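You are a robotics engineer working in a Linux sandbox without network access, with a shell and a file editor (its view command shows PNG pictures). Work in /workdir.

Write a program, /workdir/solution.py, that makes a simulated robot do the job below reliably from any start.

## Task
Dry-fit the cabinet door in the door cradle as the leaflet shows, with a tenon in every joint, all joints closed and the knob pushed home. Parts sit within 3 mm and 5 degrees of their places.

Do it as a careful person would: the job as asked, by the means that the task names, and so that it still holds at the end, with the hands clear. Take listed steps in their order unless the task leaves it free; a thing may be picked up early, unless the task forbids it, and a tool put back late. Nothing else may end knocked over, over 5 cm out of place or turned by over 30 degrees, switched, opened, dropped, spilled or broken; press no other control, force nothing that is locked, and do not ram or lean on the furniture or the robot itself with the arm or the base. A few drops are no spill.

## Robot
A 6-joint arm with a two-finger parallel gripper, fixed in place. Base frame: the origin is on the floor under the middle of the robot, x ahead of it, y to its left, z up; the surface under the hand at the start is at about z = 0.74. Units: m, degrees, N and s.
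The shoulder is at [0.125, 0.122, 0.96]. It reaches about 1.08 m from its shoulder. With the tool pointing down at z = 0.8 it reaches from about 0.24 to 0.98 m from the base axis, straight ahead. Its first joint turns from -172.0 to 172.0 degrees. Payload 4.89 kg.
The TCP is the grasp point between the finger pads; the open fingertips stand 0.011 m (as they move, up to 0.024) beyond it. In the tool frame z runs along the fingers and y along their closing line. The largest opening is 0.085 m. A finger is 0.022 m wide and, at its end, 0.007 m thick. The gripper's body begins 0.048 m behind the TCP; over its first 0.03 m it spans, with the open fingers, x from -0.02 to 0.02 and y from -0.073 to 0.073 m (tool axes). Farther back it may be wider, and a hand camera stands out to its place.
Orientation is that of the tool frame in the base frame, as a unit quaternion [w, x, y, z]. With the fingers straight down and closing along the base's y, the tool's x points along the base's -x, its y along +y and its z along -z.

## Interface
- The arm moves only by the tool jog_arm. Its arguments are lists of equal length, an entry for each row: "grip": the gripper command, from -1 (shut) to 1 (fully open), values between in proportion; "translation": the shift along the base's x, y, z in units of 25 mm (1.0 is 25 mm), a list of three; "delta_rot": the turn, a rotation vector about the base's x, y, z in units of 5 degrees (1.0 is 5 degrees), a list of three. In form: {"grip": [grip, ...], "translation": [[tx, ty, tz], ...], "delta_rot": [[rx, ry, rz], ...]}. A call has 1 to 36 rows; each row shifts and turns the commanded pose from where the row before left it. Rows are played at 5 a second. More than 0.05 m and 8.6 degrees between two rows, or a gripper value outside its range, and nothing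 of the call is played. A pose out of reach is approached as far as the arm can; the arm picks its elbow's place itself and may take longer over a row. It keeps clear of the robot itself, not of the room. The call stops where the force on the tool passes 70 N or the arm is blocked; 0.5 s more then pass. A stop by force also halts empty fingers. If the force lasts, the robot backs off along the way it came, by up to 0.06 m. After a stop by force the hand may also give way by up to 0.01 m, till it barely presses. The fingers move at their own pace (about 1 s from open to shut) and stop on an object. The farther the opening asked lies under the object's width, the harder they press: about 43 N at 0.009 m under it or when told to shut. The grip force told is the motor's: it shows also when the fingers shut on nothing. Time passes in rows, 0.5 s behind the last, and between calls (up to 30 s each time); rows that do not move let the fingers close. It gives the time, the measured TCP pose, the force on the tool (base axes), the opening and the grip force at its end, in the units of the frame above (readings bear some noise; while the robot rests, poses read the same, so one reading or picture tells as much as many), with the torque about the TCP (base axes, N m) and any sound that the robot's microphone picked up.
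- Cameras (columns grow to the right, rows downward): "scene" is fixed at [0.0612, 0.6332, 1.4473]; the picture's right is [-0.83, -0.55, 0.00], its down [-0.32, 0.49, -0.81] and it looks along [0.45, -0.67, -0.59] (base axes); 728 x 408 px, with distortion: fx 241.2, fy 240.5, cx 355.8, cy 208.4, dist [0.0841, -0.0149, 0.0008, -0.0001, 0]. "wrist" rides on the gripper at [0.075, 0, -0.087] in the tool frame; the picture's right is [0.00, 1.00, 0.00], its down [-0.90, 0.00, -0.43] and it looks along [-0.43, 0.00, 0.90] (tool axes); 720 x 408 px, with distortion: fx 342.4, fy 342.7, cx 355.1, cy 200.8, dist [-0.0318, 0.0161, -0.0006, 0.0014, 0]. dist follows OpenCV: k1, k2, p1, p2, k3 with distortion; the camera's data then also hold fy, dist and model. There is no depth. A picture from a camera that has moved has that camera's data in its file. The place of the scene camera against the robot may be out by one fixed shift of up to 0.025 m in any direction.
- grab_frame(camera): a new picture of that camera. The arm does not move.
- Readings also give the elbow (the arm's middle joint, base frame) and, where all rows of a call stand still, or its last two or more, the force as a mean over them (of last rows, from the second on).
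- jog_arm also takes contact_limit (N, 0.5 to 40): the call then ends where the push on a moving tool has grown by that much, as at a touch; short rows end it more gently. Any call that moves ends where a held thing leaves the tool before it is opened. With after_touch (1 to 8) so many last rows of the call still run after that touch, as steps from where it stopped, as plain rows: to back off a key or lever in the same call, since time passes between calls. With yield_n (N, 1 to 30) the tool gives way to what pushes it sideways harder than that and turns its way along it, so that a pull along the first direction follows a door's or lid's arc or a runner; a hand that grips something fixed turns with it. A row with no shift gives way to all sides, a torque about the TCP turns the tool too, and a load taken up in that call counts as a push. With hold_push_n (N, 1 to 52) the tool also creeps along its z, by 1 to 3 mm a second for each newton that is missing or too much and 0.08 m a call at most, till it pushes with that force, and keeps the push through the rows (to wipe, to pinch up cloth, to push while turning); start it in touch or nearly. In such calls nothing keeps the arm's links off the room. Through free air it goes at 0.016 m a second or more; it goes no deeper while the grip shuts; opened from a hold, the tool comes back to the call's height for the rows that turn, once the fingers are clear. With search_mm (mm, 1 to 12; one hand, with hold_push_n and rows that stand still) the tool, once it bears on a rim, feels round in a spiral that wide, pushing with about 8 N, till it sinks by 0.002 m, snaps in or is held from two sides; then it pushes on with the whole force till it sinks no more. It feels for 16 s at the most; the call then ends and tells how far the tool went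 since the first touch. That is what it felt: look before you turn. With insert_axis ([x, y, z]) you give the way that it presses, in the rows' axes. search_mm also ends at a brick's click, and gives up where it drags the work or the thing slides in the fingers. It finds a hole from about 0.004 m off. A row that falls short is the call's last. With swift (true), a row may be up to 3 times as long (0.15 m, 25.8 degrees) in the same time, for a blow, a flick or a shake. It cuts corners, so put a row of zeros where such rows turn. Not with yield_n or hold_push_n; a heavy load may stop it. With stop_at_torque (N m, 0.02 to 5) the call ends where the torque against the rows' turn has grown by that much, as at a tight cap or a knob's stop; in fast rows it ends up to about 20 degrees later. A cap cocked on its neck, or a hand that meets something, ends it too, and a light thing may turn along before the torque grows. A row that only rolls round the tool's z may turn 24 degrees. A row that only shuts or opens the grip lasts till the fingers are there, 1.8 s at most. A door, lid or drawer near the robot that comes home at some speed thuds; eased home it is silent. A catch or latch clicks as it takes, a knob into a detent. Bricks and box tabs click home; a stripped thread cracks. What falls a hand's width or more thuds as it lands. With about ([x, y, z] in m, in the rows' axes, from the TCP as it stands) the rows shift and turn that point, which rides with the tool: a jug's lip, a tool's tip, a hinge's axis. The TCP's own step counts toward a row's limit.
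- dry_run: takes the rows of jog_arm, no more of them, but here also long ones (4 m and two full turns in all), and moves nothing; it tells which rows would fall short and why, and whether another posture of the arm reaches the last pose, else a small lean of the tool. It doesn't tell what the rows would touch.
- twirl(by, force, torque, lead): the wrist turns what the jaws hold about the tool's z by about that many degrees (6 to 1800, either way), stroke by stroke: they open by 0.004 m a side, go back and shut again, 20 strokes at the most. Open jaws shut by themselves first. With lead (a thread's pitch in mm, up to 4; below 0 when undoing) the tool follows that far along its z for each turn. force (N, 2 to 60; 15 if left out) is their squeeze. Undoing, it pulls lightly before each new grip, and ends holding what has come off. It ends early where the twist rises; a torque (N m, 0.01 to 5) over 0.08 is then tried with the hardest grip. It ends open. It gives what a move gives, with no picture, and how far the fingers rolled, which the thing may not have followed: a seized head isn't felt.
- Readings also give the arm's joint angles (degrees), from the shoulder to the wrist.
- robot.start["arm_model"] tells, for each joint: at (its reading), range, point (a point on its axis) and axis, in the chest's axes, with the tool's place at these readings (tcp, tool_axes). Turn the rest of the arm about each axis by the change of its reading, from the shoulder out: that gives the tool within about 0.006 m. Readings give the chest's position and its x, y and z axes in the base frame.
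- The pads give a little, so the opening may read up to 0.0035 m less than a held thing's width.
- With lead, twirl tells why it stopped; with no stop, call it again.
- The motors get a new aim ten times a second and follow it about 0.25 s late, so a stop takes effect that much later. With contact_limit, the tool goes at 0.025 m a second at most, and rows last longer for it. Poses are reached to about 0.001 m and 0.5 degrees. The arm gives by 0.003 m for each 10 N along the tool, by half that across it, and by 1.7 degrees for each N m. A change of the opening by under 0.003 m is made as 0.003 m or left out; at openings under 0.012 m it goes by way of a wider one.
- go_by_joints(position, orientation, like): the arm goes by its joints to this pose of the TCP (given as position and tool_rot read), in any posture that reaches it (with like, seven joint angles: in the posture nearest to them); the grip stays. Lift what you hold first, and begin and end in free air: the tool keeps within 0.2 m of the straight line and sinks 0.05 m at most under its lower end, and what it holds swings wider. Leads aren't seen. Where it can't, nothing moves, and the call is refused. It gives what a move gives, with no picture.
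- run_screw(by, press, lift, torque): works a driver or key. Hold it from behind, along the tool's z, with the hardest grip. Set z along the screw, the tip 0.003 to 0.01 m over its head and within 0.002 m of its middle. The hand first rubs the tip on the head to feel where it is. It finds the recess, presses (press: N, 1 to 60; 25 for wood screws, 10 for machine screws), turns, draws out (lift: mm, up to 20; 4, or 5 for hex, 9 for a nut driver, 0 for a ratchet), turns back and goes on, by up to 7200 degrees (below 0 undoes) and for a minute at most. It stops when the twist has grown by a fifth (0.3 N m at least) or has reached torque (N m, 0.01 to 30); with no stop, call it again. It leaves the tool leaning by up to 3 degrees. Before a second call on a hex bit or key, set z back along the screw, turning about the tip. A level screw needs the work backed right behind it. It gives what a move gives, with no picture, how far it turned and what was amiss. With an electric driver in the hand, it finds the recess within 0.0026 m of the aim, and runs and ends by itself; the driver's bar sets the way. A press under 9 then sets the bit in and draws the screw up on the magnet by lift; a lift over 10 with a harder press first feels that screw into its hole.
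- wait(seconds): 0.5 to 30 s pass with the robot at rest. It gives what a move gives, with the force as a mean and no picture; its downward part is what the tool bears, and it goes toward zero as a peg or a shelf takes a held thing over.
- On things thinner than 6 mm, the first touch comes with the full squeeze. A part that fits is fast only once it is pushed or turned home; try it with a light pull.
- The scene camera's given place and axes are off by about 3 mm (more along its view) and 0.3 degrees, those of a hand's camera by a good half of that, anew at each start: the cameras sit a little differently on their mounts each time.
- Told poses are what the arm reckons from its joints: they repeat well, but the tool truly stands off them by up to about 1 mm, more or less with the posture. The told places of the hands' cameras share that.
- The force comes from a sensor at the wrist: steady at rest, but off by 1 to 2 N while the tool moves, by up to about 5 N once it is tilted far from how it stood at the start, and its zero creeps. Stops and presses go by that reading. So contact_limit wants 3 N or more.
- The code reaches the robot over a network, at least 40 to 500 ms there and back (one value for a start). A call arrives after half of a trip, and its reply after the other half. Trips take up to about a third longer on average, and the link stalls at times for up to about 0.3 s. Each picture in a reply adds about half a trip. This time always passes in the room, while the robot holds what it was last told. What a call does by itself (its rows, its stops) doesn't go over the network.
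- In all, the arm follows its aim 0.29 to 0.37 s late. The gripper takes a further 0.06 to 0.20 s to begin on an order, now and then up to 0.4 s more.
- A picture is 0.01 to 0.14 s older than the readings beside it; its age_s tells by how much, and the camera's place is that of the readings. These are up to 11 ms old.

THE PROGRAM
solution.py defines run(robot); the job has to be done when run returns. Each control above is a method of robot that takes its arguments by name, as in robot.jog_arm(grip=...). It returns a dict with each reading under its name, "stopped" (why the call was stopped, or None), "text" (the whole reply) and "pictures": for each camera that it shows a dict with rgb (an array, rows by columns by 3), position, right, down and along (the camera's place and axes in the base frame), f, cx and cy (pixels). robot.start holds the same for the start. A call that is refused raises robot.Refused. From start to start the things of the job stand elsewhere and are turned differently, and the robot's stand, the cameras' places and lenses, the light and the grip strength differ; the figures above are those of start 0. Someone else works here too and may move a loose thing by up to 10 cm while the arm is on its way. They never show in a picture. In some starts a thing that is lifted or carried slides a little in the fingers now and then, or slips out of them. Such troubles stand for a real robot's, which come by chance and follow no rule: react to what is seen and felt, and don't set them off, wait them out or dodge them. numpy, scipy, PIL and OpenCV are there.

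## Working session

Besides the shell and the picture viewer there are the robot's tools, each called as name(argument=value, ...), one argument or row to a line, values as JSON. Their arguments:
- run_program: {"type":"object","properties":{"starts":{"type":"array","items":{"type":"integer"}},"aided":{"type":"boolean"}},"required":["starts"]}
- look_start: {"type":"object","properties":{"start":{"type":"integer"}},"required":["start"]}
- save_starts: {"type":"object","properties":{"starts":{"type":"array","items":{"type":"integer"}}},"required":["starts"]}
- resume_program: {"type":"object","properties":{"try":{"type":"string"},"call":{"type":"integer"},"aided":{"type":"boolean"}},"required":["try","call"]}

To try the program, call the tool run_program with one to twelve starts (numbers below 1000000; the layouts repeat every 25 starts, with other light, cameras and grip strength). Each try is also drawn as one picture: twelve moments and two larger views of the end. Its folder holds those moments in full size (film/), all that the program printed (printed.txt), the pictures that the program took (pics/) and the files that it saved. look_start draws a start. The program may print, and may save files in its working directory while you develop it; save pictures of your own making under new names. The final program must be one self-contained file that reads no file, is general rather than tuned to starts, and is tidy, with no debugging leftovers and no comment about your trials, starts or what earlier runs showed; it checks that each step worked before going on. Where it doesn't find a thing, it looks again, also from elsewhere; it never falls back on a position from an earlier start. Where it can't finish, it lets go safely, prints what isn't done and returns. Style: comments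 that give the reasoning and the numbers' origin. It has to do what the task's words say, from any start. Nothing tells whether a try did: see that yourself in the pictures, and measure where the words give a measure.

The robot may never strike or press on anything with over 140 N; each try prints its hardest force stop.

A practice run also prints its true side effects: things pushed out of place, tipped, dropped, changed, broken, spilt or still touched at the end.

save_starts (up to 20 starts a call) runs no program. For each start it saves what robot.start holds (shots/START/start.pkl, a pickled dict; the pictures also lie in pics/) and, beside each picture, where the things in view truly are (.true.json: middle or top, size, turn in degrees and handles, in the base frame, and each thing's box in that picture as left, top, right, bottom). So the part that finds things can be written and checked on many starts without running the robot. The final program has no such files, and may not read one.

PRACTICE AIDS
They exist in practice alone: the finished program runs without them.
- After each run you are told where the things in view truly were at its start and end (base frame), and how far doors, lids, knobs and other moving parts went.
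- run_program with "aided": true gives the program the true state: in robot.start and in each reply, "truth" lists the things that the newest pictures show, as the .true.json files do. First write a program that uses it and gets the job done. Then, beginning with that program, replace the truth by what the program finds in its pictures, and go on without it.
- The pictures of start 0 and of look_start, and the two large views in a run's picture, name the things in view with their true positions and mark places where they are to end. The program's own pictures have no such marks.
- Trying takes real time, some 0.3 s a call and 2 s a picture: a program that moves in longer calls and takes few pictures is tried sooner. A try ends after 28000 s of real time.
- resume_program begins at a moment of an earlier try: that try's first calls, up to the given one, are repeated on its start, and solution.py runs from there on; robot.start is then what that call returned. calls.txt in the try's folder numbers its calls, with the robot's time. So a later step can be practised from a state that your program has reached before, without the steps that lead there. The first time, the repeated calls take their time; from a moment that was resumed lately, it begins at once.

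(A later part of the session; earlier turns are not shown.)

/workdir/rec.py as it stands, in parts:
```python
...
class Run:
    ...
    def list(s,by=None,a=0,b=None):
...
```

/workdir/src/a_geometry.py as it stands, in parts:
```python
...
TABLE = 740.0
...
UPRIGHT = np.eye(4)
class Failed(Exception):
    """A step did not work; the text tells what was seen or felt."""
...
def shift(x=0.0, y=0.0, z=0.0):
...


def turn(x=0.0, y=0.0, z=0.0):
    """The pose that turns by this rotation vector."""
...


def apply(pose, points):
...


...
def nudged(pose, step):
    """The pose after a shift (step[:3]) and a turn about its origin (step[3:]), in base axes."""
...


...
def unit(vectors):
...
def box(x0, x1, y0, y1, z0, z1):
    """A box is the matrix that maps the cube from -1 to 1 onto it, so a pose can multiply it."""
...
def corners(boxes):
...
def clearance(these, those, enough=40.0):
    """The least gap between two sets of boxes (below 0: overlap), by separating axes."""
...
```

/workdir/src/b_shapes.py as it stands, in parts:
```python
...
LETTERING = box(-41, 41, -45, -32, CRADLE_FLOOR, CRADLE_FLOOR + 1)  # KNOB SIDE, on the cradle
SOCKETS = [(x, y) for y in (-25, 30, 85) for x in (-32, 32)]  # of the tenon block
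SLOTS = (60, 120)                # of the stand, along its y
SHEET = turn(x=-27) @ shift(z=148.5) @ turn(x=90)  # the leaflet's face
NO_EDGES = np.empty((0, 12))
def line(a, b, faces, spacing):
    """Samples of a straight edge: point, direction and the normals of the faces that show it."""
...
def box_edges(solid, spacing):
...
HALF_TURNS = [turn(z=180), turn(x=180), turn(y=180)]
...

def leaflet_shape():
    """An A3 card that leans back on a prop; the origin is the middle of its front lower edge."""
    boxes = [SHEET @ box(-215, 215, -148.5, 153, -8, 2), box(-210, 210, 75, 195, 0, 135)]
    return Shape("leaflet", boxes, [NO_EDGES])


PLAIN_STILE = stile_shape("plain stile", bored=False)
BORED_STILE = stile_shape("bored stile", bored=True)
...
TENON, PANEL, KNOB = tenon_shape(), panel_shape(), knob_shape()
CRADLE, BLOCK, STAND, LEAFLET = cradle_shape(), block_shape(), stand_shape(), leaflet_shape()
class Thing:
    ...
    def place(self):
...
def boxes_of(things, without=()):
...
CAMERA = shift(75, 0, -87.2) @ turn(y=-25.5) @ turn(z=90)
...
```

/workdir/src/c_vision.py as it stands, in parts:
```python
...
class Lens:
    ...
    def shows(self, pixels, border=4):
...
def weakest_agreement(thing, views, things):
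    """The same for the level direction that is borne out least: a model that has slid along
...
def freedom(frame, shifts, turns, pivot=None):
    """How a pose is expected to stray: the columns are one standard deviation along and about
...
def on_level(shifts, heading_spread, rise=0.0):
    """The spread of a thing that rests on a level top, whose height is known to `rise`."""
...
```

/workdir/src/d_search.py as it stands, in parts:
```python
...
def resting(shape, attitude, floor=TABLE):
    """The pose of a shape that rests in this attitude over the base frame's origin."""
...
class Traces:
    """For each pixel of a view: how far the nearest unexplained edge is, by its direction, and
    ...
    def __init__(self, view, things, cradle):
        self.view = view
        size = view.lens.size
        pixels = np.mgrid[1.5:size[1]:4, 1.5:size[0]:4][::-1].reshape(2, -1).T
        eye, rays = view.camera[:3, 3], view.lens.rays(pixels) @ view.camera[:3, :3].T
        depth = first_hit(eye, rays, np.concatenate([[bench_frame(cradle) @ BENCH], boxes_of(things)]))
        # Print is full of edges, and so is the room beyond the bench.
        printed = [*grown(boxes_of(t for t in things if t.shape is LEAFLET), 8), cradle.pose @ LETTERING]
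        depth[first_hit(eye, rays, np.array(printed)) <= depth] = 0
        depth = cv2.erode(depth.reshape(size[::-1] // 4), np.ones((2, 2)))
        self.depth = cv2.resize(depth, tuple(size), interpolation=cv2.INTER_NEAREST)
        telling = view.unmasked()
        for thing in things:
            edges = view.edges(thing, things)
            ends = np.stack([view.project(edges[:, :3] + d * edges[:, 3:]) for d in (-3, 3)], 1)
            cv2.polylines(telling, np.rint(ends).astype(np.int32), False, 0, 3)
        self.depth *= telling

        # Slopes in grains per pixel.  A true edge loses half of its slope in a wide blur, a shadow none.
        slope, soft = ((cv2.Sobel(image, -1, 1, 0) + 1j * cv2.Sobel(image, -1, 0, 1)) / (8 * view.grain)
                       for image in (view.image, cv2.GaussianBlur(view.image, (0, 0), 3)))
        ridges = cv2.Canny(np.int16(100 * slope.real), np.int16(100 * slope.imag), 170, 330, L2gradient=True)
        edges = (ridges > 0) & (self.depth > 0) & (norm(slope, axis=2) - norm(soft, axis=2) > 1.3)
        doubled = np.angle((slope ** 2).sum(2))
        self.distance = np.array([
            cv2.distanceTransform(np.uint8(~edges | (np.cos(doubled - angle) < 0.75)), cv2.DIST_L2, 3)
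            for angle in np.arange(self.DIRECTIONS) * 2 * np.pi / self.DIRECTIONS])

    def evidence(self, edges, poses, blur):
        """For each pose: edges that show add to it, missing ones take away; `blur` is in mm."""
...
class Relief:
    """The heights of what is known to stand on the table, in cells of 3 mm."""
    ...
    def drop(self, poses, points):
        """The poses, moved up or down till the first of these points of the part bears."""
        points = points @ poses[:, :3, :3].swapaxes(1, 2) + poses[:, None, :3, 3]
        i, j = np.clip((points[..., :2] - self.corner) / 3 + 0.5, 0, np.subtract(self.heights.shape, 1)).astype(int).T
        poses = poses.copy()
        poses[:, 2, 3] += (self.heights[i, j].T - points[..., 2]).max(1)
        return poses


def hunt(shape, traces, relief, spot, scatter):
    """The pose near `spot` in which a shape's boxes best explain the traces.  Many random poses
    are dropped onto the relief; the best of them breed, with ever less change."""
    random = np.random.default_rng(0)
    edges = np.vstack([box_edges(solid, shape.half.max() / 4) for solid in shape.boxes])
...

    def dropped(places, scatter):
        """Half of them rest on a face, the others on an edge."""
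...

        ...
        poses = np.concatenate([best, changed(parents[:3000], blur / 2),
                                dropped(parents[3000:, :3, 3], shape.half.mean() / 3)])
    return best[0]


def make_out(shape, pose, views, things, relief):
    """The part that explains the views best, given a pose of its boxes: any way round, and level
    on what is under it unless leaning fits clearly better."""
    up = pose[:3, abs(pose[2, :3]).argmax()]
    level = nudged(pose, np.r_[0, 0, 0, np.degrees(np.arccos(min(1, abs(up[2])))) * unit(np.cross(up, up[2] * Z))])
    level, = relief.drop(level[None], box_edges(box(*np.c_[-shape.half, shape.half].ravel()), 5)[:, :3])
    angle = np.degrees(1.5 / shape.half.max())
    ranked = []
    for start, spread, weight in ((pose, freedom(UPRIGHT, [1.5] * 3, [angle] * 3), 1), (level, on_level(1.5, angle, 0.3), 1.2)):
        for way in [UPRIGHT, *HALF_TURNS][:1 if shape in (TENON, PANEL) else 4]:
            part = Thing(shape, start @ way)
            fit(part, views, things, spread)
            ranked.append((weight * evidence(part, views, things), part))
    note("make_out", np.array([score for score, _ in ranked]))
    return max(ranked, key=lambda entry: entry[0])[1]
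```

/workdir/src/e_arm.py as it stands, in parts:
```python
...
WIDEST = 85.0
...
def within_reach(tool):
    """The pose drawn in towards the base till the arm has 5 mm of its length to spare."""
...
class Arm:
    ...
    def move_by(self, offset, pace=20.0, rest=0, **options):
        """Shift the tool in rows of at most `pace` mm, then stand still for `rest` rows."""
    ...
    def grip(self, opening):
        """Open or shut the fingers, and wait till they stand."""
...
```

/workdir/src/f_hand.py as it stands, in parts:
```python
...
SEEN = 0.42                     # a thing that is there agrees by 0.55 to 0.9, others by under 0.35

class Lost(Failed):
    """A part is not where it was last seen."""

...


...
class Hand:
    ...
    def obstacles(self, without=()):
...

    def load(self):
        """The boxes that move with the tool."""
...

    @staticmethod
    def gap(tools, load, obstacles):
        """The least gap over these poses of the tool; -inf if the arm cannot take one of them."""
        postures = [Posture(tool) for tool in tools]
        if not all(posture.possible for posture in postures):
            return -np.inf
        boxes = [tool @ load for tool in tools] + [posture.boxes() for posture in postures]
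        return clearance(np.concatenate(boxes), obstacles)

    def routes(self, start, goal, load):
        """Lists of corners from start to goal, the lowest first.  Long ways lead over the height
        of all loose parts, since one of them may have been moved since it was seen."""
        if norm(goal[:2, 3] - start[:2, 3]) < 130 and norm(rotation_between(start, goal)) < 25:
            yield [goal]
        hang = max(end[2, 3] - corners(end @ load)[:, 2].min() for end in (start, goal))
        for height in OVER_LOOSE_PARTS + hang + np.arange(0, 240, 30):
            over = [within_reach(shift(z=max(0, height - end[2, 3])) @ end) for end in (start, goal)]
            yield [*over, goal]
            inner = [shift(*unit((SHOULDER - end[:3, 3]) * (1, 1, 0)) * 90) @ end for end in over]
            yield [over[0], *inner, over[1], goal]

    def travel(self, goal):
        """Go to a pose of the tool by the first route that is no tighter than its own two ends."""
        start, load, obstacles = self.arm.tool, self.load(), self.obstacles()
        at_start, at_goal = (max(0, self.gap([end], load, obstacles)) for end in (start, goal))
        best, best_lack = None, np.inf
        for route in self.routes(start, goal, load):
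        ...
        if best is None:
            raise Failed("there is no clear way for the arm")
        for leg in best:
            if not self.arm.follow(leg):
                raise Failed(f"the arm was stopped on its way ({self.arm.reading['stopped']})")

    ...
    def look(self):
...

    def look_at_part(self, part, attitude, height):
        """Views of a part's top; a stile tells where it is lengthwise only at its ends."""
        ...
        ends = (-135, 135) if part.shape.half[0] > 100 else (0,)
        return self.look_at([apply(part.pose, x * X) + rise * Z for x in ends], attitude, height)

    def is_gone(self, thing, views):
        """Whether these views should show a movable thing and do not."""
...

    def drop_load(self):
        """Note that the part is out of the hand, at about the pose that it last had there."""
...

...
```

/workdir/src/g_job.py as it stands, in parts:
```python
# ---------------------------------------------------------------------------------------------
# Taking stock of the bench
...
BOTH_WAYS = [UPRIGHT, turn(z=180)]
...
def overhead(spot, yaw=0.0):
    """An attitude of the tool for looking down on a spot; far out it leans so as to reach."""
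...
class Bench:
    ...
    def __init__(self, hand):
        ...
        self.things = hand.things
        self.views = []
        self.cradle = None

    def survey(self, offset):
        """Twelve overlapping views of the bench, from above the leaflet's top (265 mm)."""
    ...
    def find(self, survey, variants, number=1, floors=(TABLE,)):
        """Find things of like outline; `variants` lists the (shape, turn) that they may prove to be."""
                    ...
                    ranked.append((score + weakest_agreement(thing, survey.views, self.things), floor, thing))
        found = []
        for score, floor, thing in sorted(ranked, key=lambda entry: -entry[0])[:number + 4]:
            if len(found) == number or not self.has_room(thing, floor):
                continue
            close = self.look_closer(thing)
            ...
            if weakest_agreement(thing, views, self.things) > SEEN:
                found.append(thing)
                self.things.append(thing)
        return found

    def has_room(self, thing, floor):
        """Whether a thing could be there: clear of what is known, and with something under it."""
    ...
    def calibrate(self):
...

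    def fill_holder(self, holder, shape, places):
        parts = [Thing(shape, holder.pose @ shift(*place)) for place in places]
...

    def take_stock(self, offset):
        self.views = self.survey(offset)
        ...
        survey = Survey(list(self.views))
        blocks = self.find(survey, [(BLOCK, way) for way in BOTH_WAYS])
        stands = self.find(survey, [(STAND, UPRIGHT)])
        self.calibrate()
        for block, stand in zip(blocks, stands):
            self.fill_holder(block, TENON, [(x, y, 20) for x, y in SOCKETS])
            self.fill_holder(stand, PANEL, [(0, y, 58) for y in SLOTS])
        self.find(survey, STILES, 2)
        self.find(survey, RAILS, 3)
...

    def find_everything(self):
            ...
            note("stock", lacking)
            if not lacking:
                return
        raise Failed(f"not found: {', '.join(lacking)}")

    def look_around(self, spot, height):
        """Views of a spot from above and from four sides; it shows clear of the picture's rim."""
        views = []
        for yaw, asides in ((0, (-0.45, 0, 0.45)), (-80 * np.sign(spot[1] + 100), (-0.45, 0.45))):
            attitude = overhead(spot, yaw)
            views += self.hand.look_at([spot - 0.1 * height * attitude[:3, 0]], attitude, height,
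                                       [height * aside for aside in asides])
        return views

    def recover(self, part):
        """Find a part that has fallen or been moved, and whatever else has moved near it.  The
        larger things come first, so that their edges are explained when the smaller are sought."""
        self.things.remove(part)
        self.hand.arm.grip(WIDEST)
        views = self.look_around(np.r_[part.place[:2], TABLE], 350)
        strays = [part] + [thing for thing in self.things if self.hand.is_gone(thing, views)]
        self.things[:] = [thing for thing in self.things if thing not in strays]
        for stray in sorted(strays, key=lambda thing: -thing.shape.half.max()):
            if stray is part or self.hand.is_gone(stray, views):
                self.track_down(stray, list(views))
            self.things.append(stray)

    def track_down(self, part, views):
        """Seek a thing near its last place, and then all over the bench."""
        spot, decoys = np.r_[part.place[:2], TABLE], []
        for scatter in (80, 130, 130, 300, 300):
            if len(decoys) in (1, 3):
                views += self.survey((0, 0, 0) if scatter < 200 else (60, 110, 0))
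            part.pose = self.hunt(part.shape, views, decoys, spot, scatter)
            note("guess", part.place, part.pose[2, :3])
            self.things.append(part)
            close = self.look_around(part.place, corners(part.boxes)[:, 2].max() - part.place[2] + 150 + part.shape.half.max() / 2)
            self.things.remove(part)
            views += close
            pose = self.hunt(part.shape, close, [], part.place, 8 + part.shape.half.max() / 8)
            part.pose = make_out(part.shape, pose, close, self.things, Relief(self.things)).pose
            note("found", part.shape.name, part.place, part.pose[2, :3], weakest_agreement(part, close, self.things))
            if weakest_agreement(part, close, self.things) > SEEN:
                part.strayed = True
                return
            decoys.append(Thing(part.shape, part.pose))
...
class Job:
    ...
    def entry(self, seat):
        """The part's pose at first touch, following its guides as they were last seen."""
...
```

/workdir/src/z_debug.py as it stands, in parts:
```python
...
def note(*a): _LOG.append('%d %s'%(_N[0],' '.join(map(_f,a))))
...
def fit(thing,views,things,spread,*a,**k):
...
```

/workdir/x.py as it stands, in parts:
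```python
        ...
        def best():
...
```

```bash
cd /workdir; cat > ed.py <<'E'
def sub(f,a,b):
    f='/workdir/src/'+f; s=open(f).read(); assert s.count(a)==1,(f,s.count(a),a); open(f,'w').write(s.replace(a,b))
def cut(f,a,b,new):
    f='/workdir/src/'+f; s=open(f).read(); assert s.count(a)==1,(f,a); i=s.index(a); j=s.index(b,i) if b else len(s); open(f,'w').write(s[:i]+new+s[j:])
E
python3 - <<'E'
from ed import *
# holders
sub('b_shapes.py','''SOCKETS = [(x, y) for y in (-25, 30, 85) for x in (-32, 32)]  # of the tenon block
SLOTS = (60, 120)                # of the stand, along its y
''','')
sub('b_shapes.py','''leaflet_shape()


class Thing:''','''leaflet_shape()
# Where tenons stand in the block's sockets, and panels in the stand's slots.
HOLDERS = {(TENON, BLOCK): [(x, y, 20) for y in (-25, 30, 85) for x in (-32, 32)],
           (PANEL, STAND): [(0, 60, 58), (0, 120, 58)]}


class Thing:''')
# hand
sub('f_hand.py','''class Lost(Failed):''','''class Blocked(Failed):
    """The arm does not get to a pose."""


class Lost(Failed):''')
sub('f_hand.py','raise Failed("there is no clear way for the arm")','raise Blocked("there is no clear way for the arm")')
sub('f_hand.py','raise Failed(f"the arm was stopped on its way','raise Blocked(f"the arm was stopped on its way')
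cut('f_hand.py','    @staticmethod\n    def viewpoint(','    def look_at_part(','''    @staticmethod
    def viewpoint(spot, attitude, height, aside, inset):
        """The tool, turned as `attitude`, with its camera `height` over a spot and as nearly above
        it as leaves the spot in the picture's upper half, `inset` degrees or more from the rim."""
        lean = np.degrees(np.arctan2(attitude[2, 0], -attitude[2, 2]))
        angle = np.radians(np.clip(lean + 4, inset - 5, 26))  # the rim is 5 degrees off the tool's axis
        ray = attitude[:3, :3] @ (-np.sin(angle), 0, np.cos(angle))
        tool = attitude.copy()
        tool[:3, 3] = spot + ray * height / ray[2] + attitude[:3, :3] @ (aside * Y - CAMERA[:3, 3])
        return within_reach(tool)

    def look_at(self, spots, attitude, height, asides=(-35, 35), inset=12):
        """Views of each spot from two sides, each from as low as leaves the hand in free air."""
        views = []
        for spot in spots:
            asides = asides[::-1]
            for aside in asides:
                tools = (self.viewpoint(spot, attitude, height + rise, aside, inset) for rise in range(0, 180, 20))
                tool = next((tool for tool in tools if self.gap([tool], self.load(), self.obstacles()) > 14), None)
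                if tool is not None:
                    with contextlib.suppress(Blocked):
                        self.travel(tool)
                        views.append(self.look())
        return views

''')
sub('f_hand.py','''        return self.look_at([apply(part.pose, x * X) + rise * Z for x in ends], attitude, height)
''','''        views = self.look_at([apply(part.pose, x * X) + rise * Z for x in ends], attitude, height)
        return views or [self.look()]
''')
sub('f_hand.py','''    def drop_load(self):''','''    def shove(self, tool, offset):
        """Come down to this pose with shut fingers and push gently along a level line."""
        arm = self.arm
        arm.grip(0)
        self.travel(shift(z=60) @ tool)
        if arm.move_by(-60 * Z, pace=5, contact_limit=4):
            arm.move_by(offset, pace=5, contact_limit=8)
            arm.move_by(-10 * unit(offset))
        arm.move_by(60 * Z, pace=8)

    def drop_load(self):''')
# search
sub('d_search.py','''        self.distance = np.array([
            cv2.distanceTransform(np.uint8(~edges | (np.cos(doubled - angle) < 0.75)), cv2.DIST_L2, 3)
            for angle in np.arange(self.DIRECTIONS) * 2 * np.pi / self.DIRECTIONS])''','''        self.distance = np.float16([
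            cv2.distanceTransform(np.uint8(~edges | (np.cos(doubled - angle) < 0.75)), cv2.DIST_L2, 3).clip(0, 999)
            for angle in np.arange(self.DIRECTIONS) * 2 * np.pi / self.DIRECTIONS])''')
sub('d_search.py','''        i, j = np.clip((points[..., :2] - self.corner) / 3 + 0.5, 0, np.subtract(self.heights.shape, 1)).astype(int).T''','''        cells = (points[..., :2] - self.corner) / 3 + 0.5
        i, j = np.clip(cells, 0, np.subtract(self.heights.shape, 1)).astype(int).T''')
sub('d_search.py','''    """The pose near `spot` in which a shape's boxes best explain the traces.  Many random poses
    are dropped onto the relief; the best of them breed, with ever less change."""''','''    """The pose near `spot` in which a shape's boxes best explain the traces, or None if nothing
    shows.  Many random poses are dropped onto the relief; the best breed, with ever less change."""''')
sub('d_search.py','''                                dropped(parents[3000:, :3, 3], shape.half.mean() / 3)])
    return best[0]''','''                                dropped(parents[3000:, :3, 3], shape.half.mean() / 3)])
    note("hunt", scores.max())
    return best[0] if scores.max() > 0.05 else None''')
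cut('d_search.py','def make_out(',None,'''def make_out(shape, pose, views, things, relief):
    """The pose that explains the views best, given one of a shape's boxes: any way round, and
    level on what is under it unless leaning fits clearly better."""
    angle = np.degrees(1.5 / shape.half.max())
    if shape is KNOB:  # its boxes tell only where it is
        floor = relief.drop(shift(*pose[:3, 3])[None], np.zeros((1, 3)))[0, 2, 3]
        starts = [(shift(*pose[:2, 3]) @ turn(z=yaw) @ resting(KNOB, turn(y=tilt), floor), (4, 4, 1), (5, 5, 15), 1)
                  for tilt in (0, 72, 90, 180) for yaw in range(0, 360, 45 if tilt % 180 else 360)]
    else:
        up = pose[:3, abs(pose[2, :3]).argmax()]
        tilt = np.degrees(np.arccos(min(1, abs(up[2])))) * unit(np.cross(up, up[2] * Z))
        hull = box_edges(box(*np.c_[-shape.half, shape.half].ravel()), 5)[:, :3]
        level, = relief.drop(nudged(pose, np.r_[0, 0, 0, tilt])[None], hull)
        ways = [UPRIGHT] if shape in (TENON, PANEL) else [UPRIGHT, *HALF_TURNS]
        starts = [(pose @ way, [1.5] * 3, [angle] * 3, 1) for way in ways]
        starts += [(level @ way, (1.5, 1.5, 0.3), (0, 0, angle), 1.2) for way in ways]
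    ranked = []
    for start, shifts, turns, weight in starts:
        part = Thing(shape, start)
        fit(part, views, things, freedom(UPRIGHT, shifts, turns))
        ranked.append((weight * evidence(part, views, things), part.pose))
    note("make_out", np.array([score for score, _ in ranked]))
    pose = max(ranked, key=lambda entry: entry[0])[1]
    if shape is KNOB:  # turned about its axis so that one of the holds on it is level
        x, y, z = pose[:3, 2]
        return shift(*pose[:3, 3]) @ turn(z=np.degrees(np.arctan2(y, x))) @ turn(y=np.degrees(np.arccos(z)))
    return pose


''')
# bench
sub('g_job.py','''        self.views = []
        self.cradle = None
''','''        self.views = []
        self.cradle = None
        self.missing = []  # parts that are gone and not found again so far
''')
cut('g_job.py','    def fill_holder(','    def take_stock(','''    def holder_places(self, shape):
        """The poses of a shape in the vacant sockets or slots that are made for it."""
        poses = [thing.pose @ shift(*place) for thing in self.things for place in HOLDERS.get((shape, thing.shape), ())]
        parts = boxes_of(thing for thing in self.things if thing.shape not in (BLOCK, STAND))
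        return [pose for pose in poses if clearance(pose @ shape.boxes, parts) > 0]

    def fill_holder(self, shape):
        parts = [Thing(shape, pose) for pose in self.holder_places(shape)]
        self.things += parts
        for part in parts:
            if fit(part, self.views, self.things, on_level(0.7, 0.7)) < SEEN - 0.1:
                self.things.remove(part)

''')
sub('g_job.py','''        blocks = self.find(survey, [(BLOCK, way) for way in BOTH_WAYS])
        stands = self.find(survey, [(STAND, UPRIGHT)])
        self.calibrate()
        for block, stand in zip(blocks, stands):
            self.fill_holder(block, TENON, [(x, y, 20) for x, y in SOCKETS])
            self.fill_holder(stand, PANEL, [(0, y, 58) for y in SLOTS])
''','''        self.find(survey, [(BLOCK, way) for way in BOTH_WAYS])
        self.find(survey, [(STAND, UPRIGHT)])
        self.calibrate()
        self.fill_holder(TENON)
        self.fill_holder(PANEL)
''')
sub('g_job.py','''        found = []
        for score, floor, thing in sorted(ranked, key=lambda entry: -entry[0])[:number + 4]:
            if len(found) == number or not self.has_room(thing, floor):
                continue''','''        for _, floor, thing in sorted(ranked, key=lambda entry: -entry[0])[:number + 4]:
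            if number == 0 or not self.has_room(thing, floor):
                continue''')
sub('g_job.py','''                found.append(thing)
                self.things.append(thing)
        return found
''','''                self.things.append(thing)
                number -= 1
''')
sub('g_job.py','''            if not lacking:
                return
''','''            if not lacking:
                self.views = []
                return
''')
cut('g_job.py','    def look_around(','# ------------------------------------------------------------------------','''    def look_around(self, spot, height):
        """Views of a spot from above and from four sides."""
        views = []
        for yaw, asides in ((0, (-0.45, 0, 0.45)), (-80 * np.sign(spot[1] + 100), (-0.45, 0.45))):
            views += self.hand.look_at([spot], overhead(spot, yaw), height, height * np.array(asides), inset=24)
        return views

    def recover(self, part):
        """Find a part that has fallen or been moved, and whatever else has moved near it.  The
        larger things come first, so that their edges are explained when the smaller are sought."""
        hand = self.hand
        self.things[:] = [thing for thing in self.things if thing is not part]
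        hand.arm.grip(WIDEST)
        views = self.look_around(np.r_[part.place[:2], TABLE], 350)
        strays = [part] + [thing for thing in self.things if hand.is_gone(thing, views)]
        self.things[:] = [thing for thing in self.things if thing not in strays]
        for stray in sorted(strays, key=lambda thing: -thing.shape.half.max()):
            if (stray is not part and not hand.is_gone(stray, views)) or self.track_down(stray, views, stray is part):
                self.things.append(stray)
            elif stray is part:
                raise Failed(f"the {part.shape.name} is lost")
            else:  # it may lie under something; it is sought again when it is needed
                self.missing.append(stray)

    def track_down(self, part, views, everywhere):
        """Seek a thing in its holder, near its last place and then, if need be, all over the bench."""
        spot, views, decoys = np.r_[part.place[:2], TABLE], list(views), []
        for part.pose in self.holder_places(part.shape):
            fit(part, views, self.things, on_level(1, 1))
            note("holder", part.place, weakest_agreement(part, views, self.things))
            if weakest_agreement(part, views, self.things) > SEEN + 0.1:
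                return True
        for scatter, offset in ((80, None), (130, (0, 0, 0)), (130, None), (300, (60, 110, 0)), (300, None)):
            if offset:
                if not everywhere:
                    break
                views += self.survey(offset)
            if (guess := self.hunt(part.shape, views, decoys, spot, scatter)) is None:
                continue
            part.pose = guess
            note("guess", part.place, part.pose[2, :3])
            self.things.append(part)
            top, size = corners(part.boxes)[:, 2].max(), part.shape.half.max()
            close = self.look_around(part.place, top - part.place[2] + 150 + size / 2)
            self.things.remove(part)
            views += close[::2]
            if (guess := self.hunt(part.shape, close, [], part.place, 8 + size / 8)) is not None:
                part.pose = make_out(part.shape, guess, close, self.things, Relief(self.things))
                note("found", part.shape.name, part.place, part.pose[2, :3], weakest_agreement(part, close, self.things))
                if weakest_agreement(part, close, self.things) > SEEN:
                    part.strayed = True
                    return True
            decoys.append(Thing(part.shape, part.pose))
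        part.pose = shift(*spot)
        return False

    def hunt(self, shape, views, decoys, spot, scatter):
        traces = [Traces(view, self.things + decoys, self.cradle) for view in views]
        return hunt(shape, traces, Relief(self.things), spot, scatter) if traces else None


''')
E
grep -n "def parking_spots" -A3 src/g_job.py | head
```

```text
352:    def parking_spots(self, part):
353-        """Three places on the open table, within easy reach and near the part."""
354-        others = boxes_of(self.things, [part])
355-        ranked = []
```

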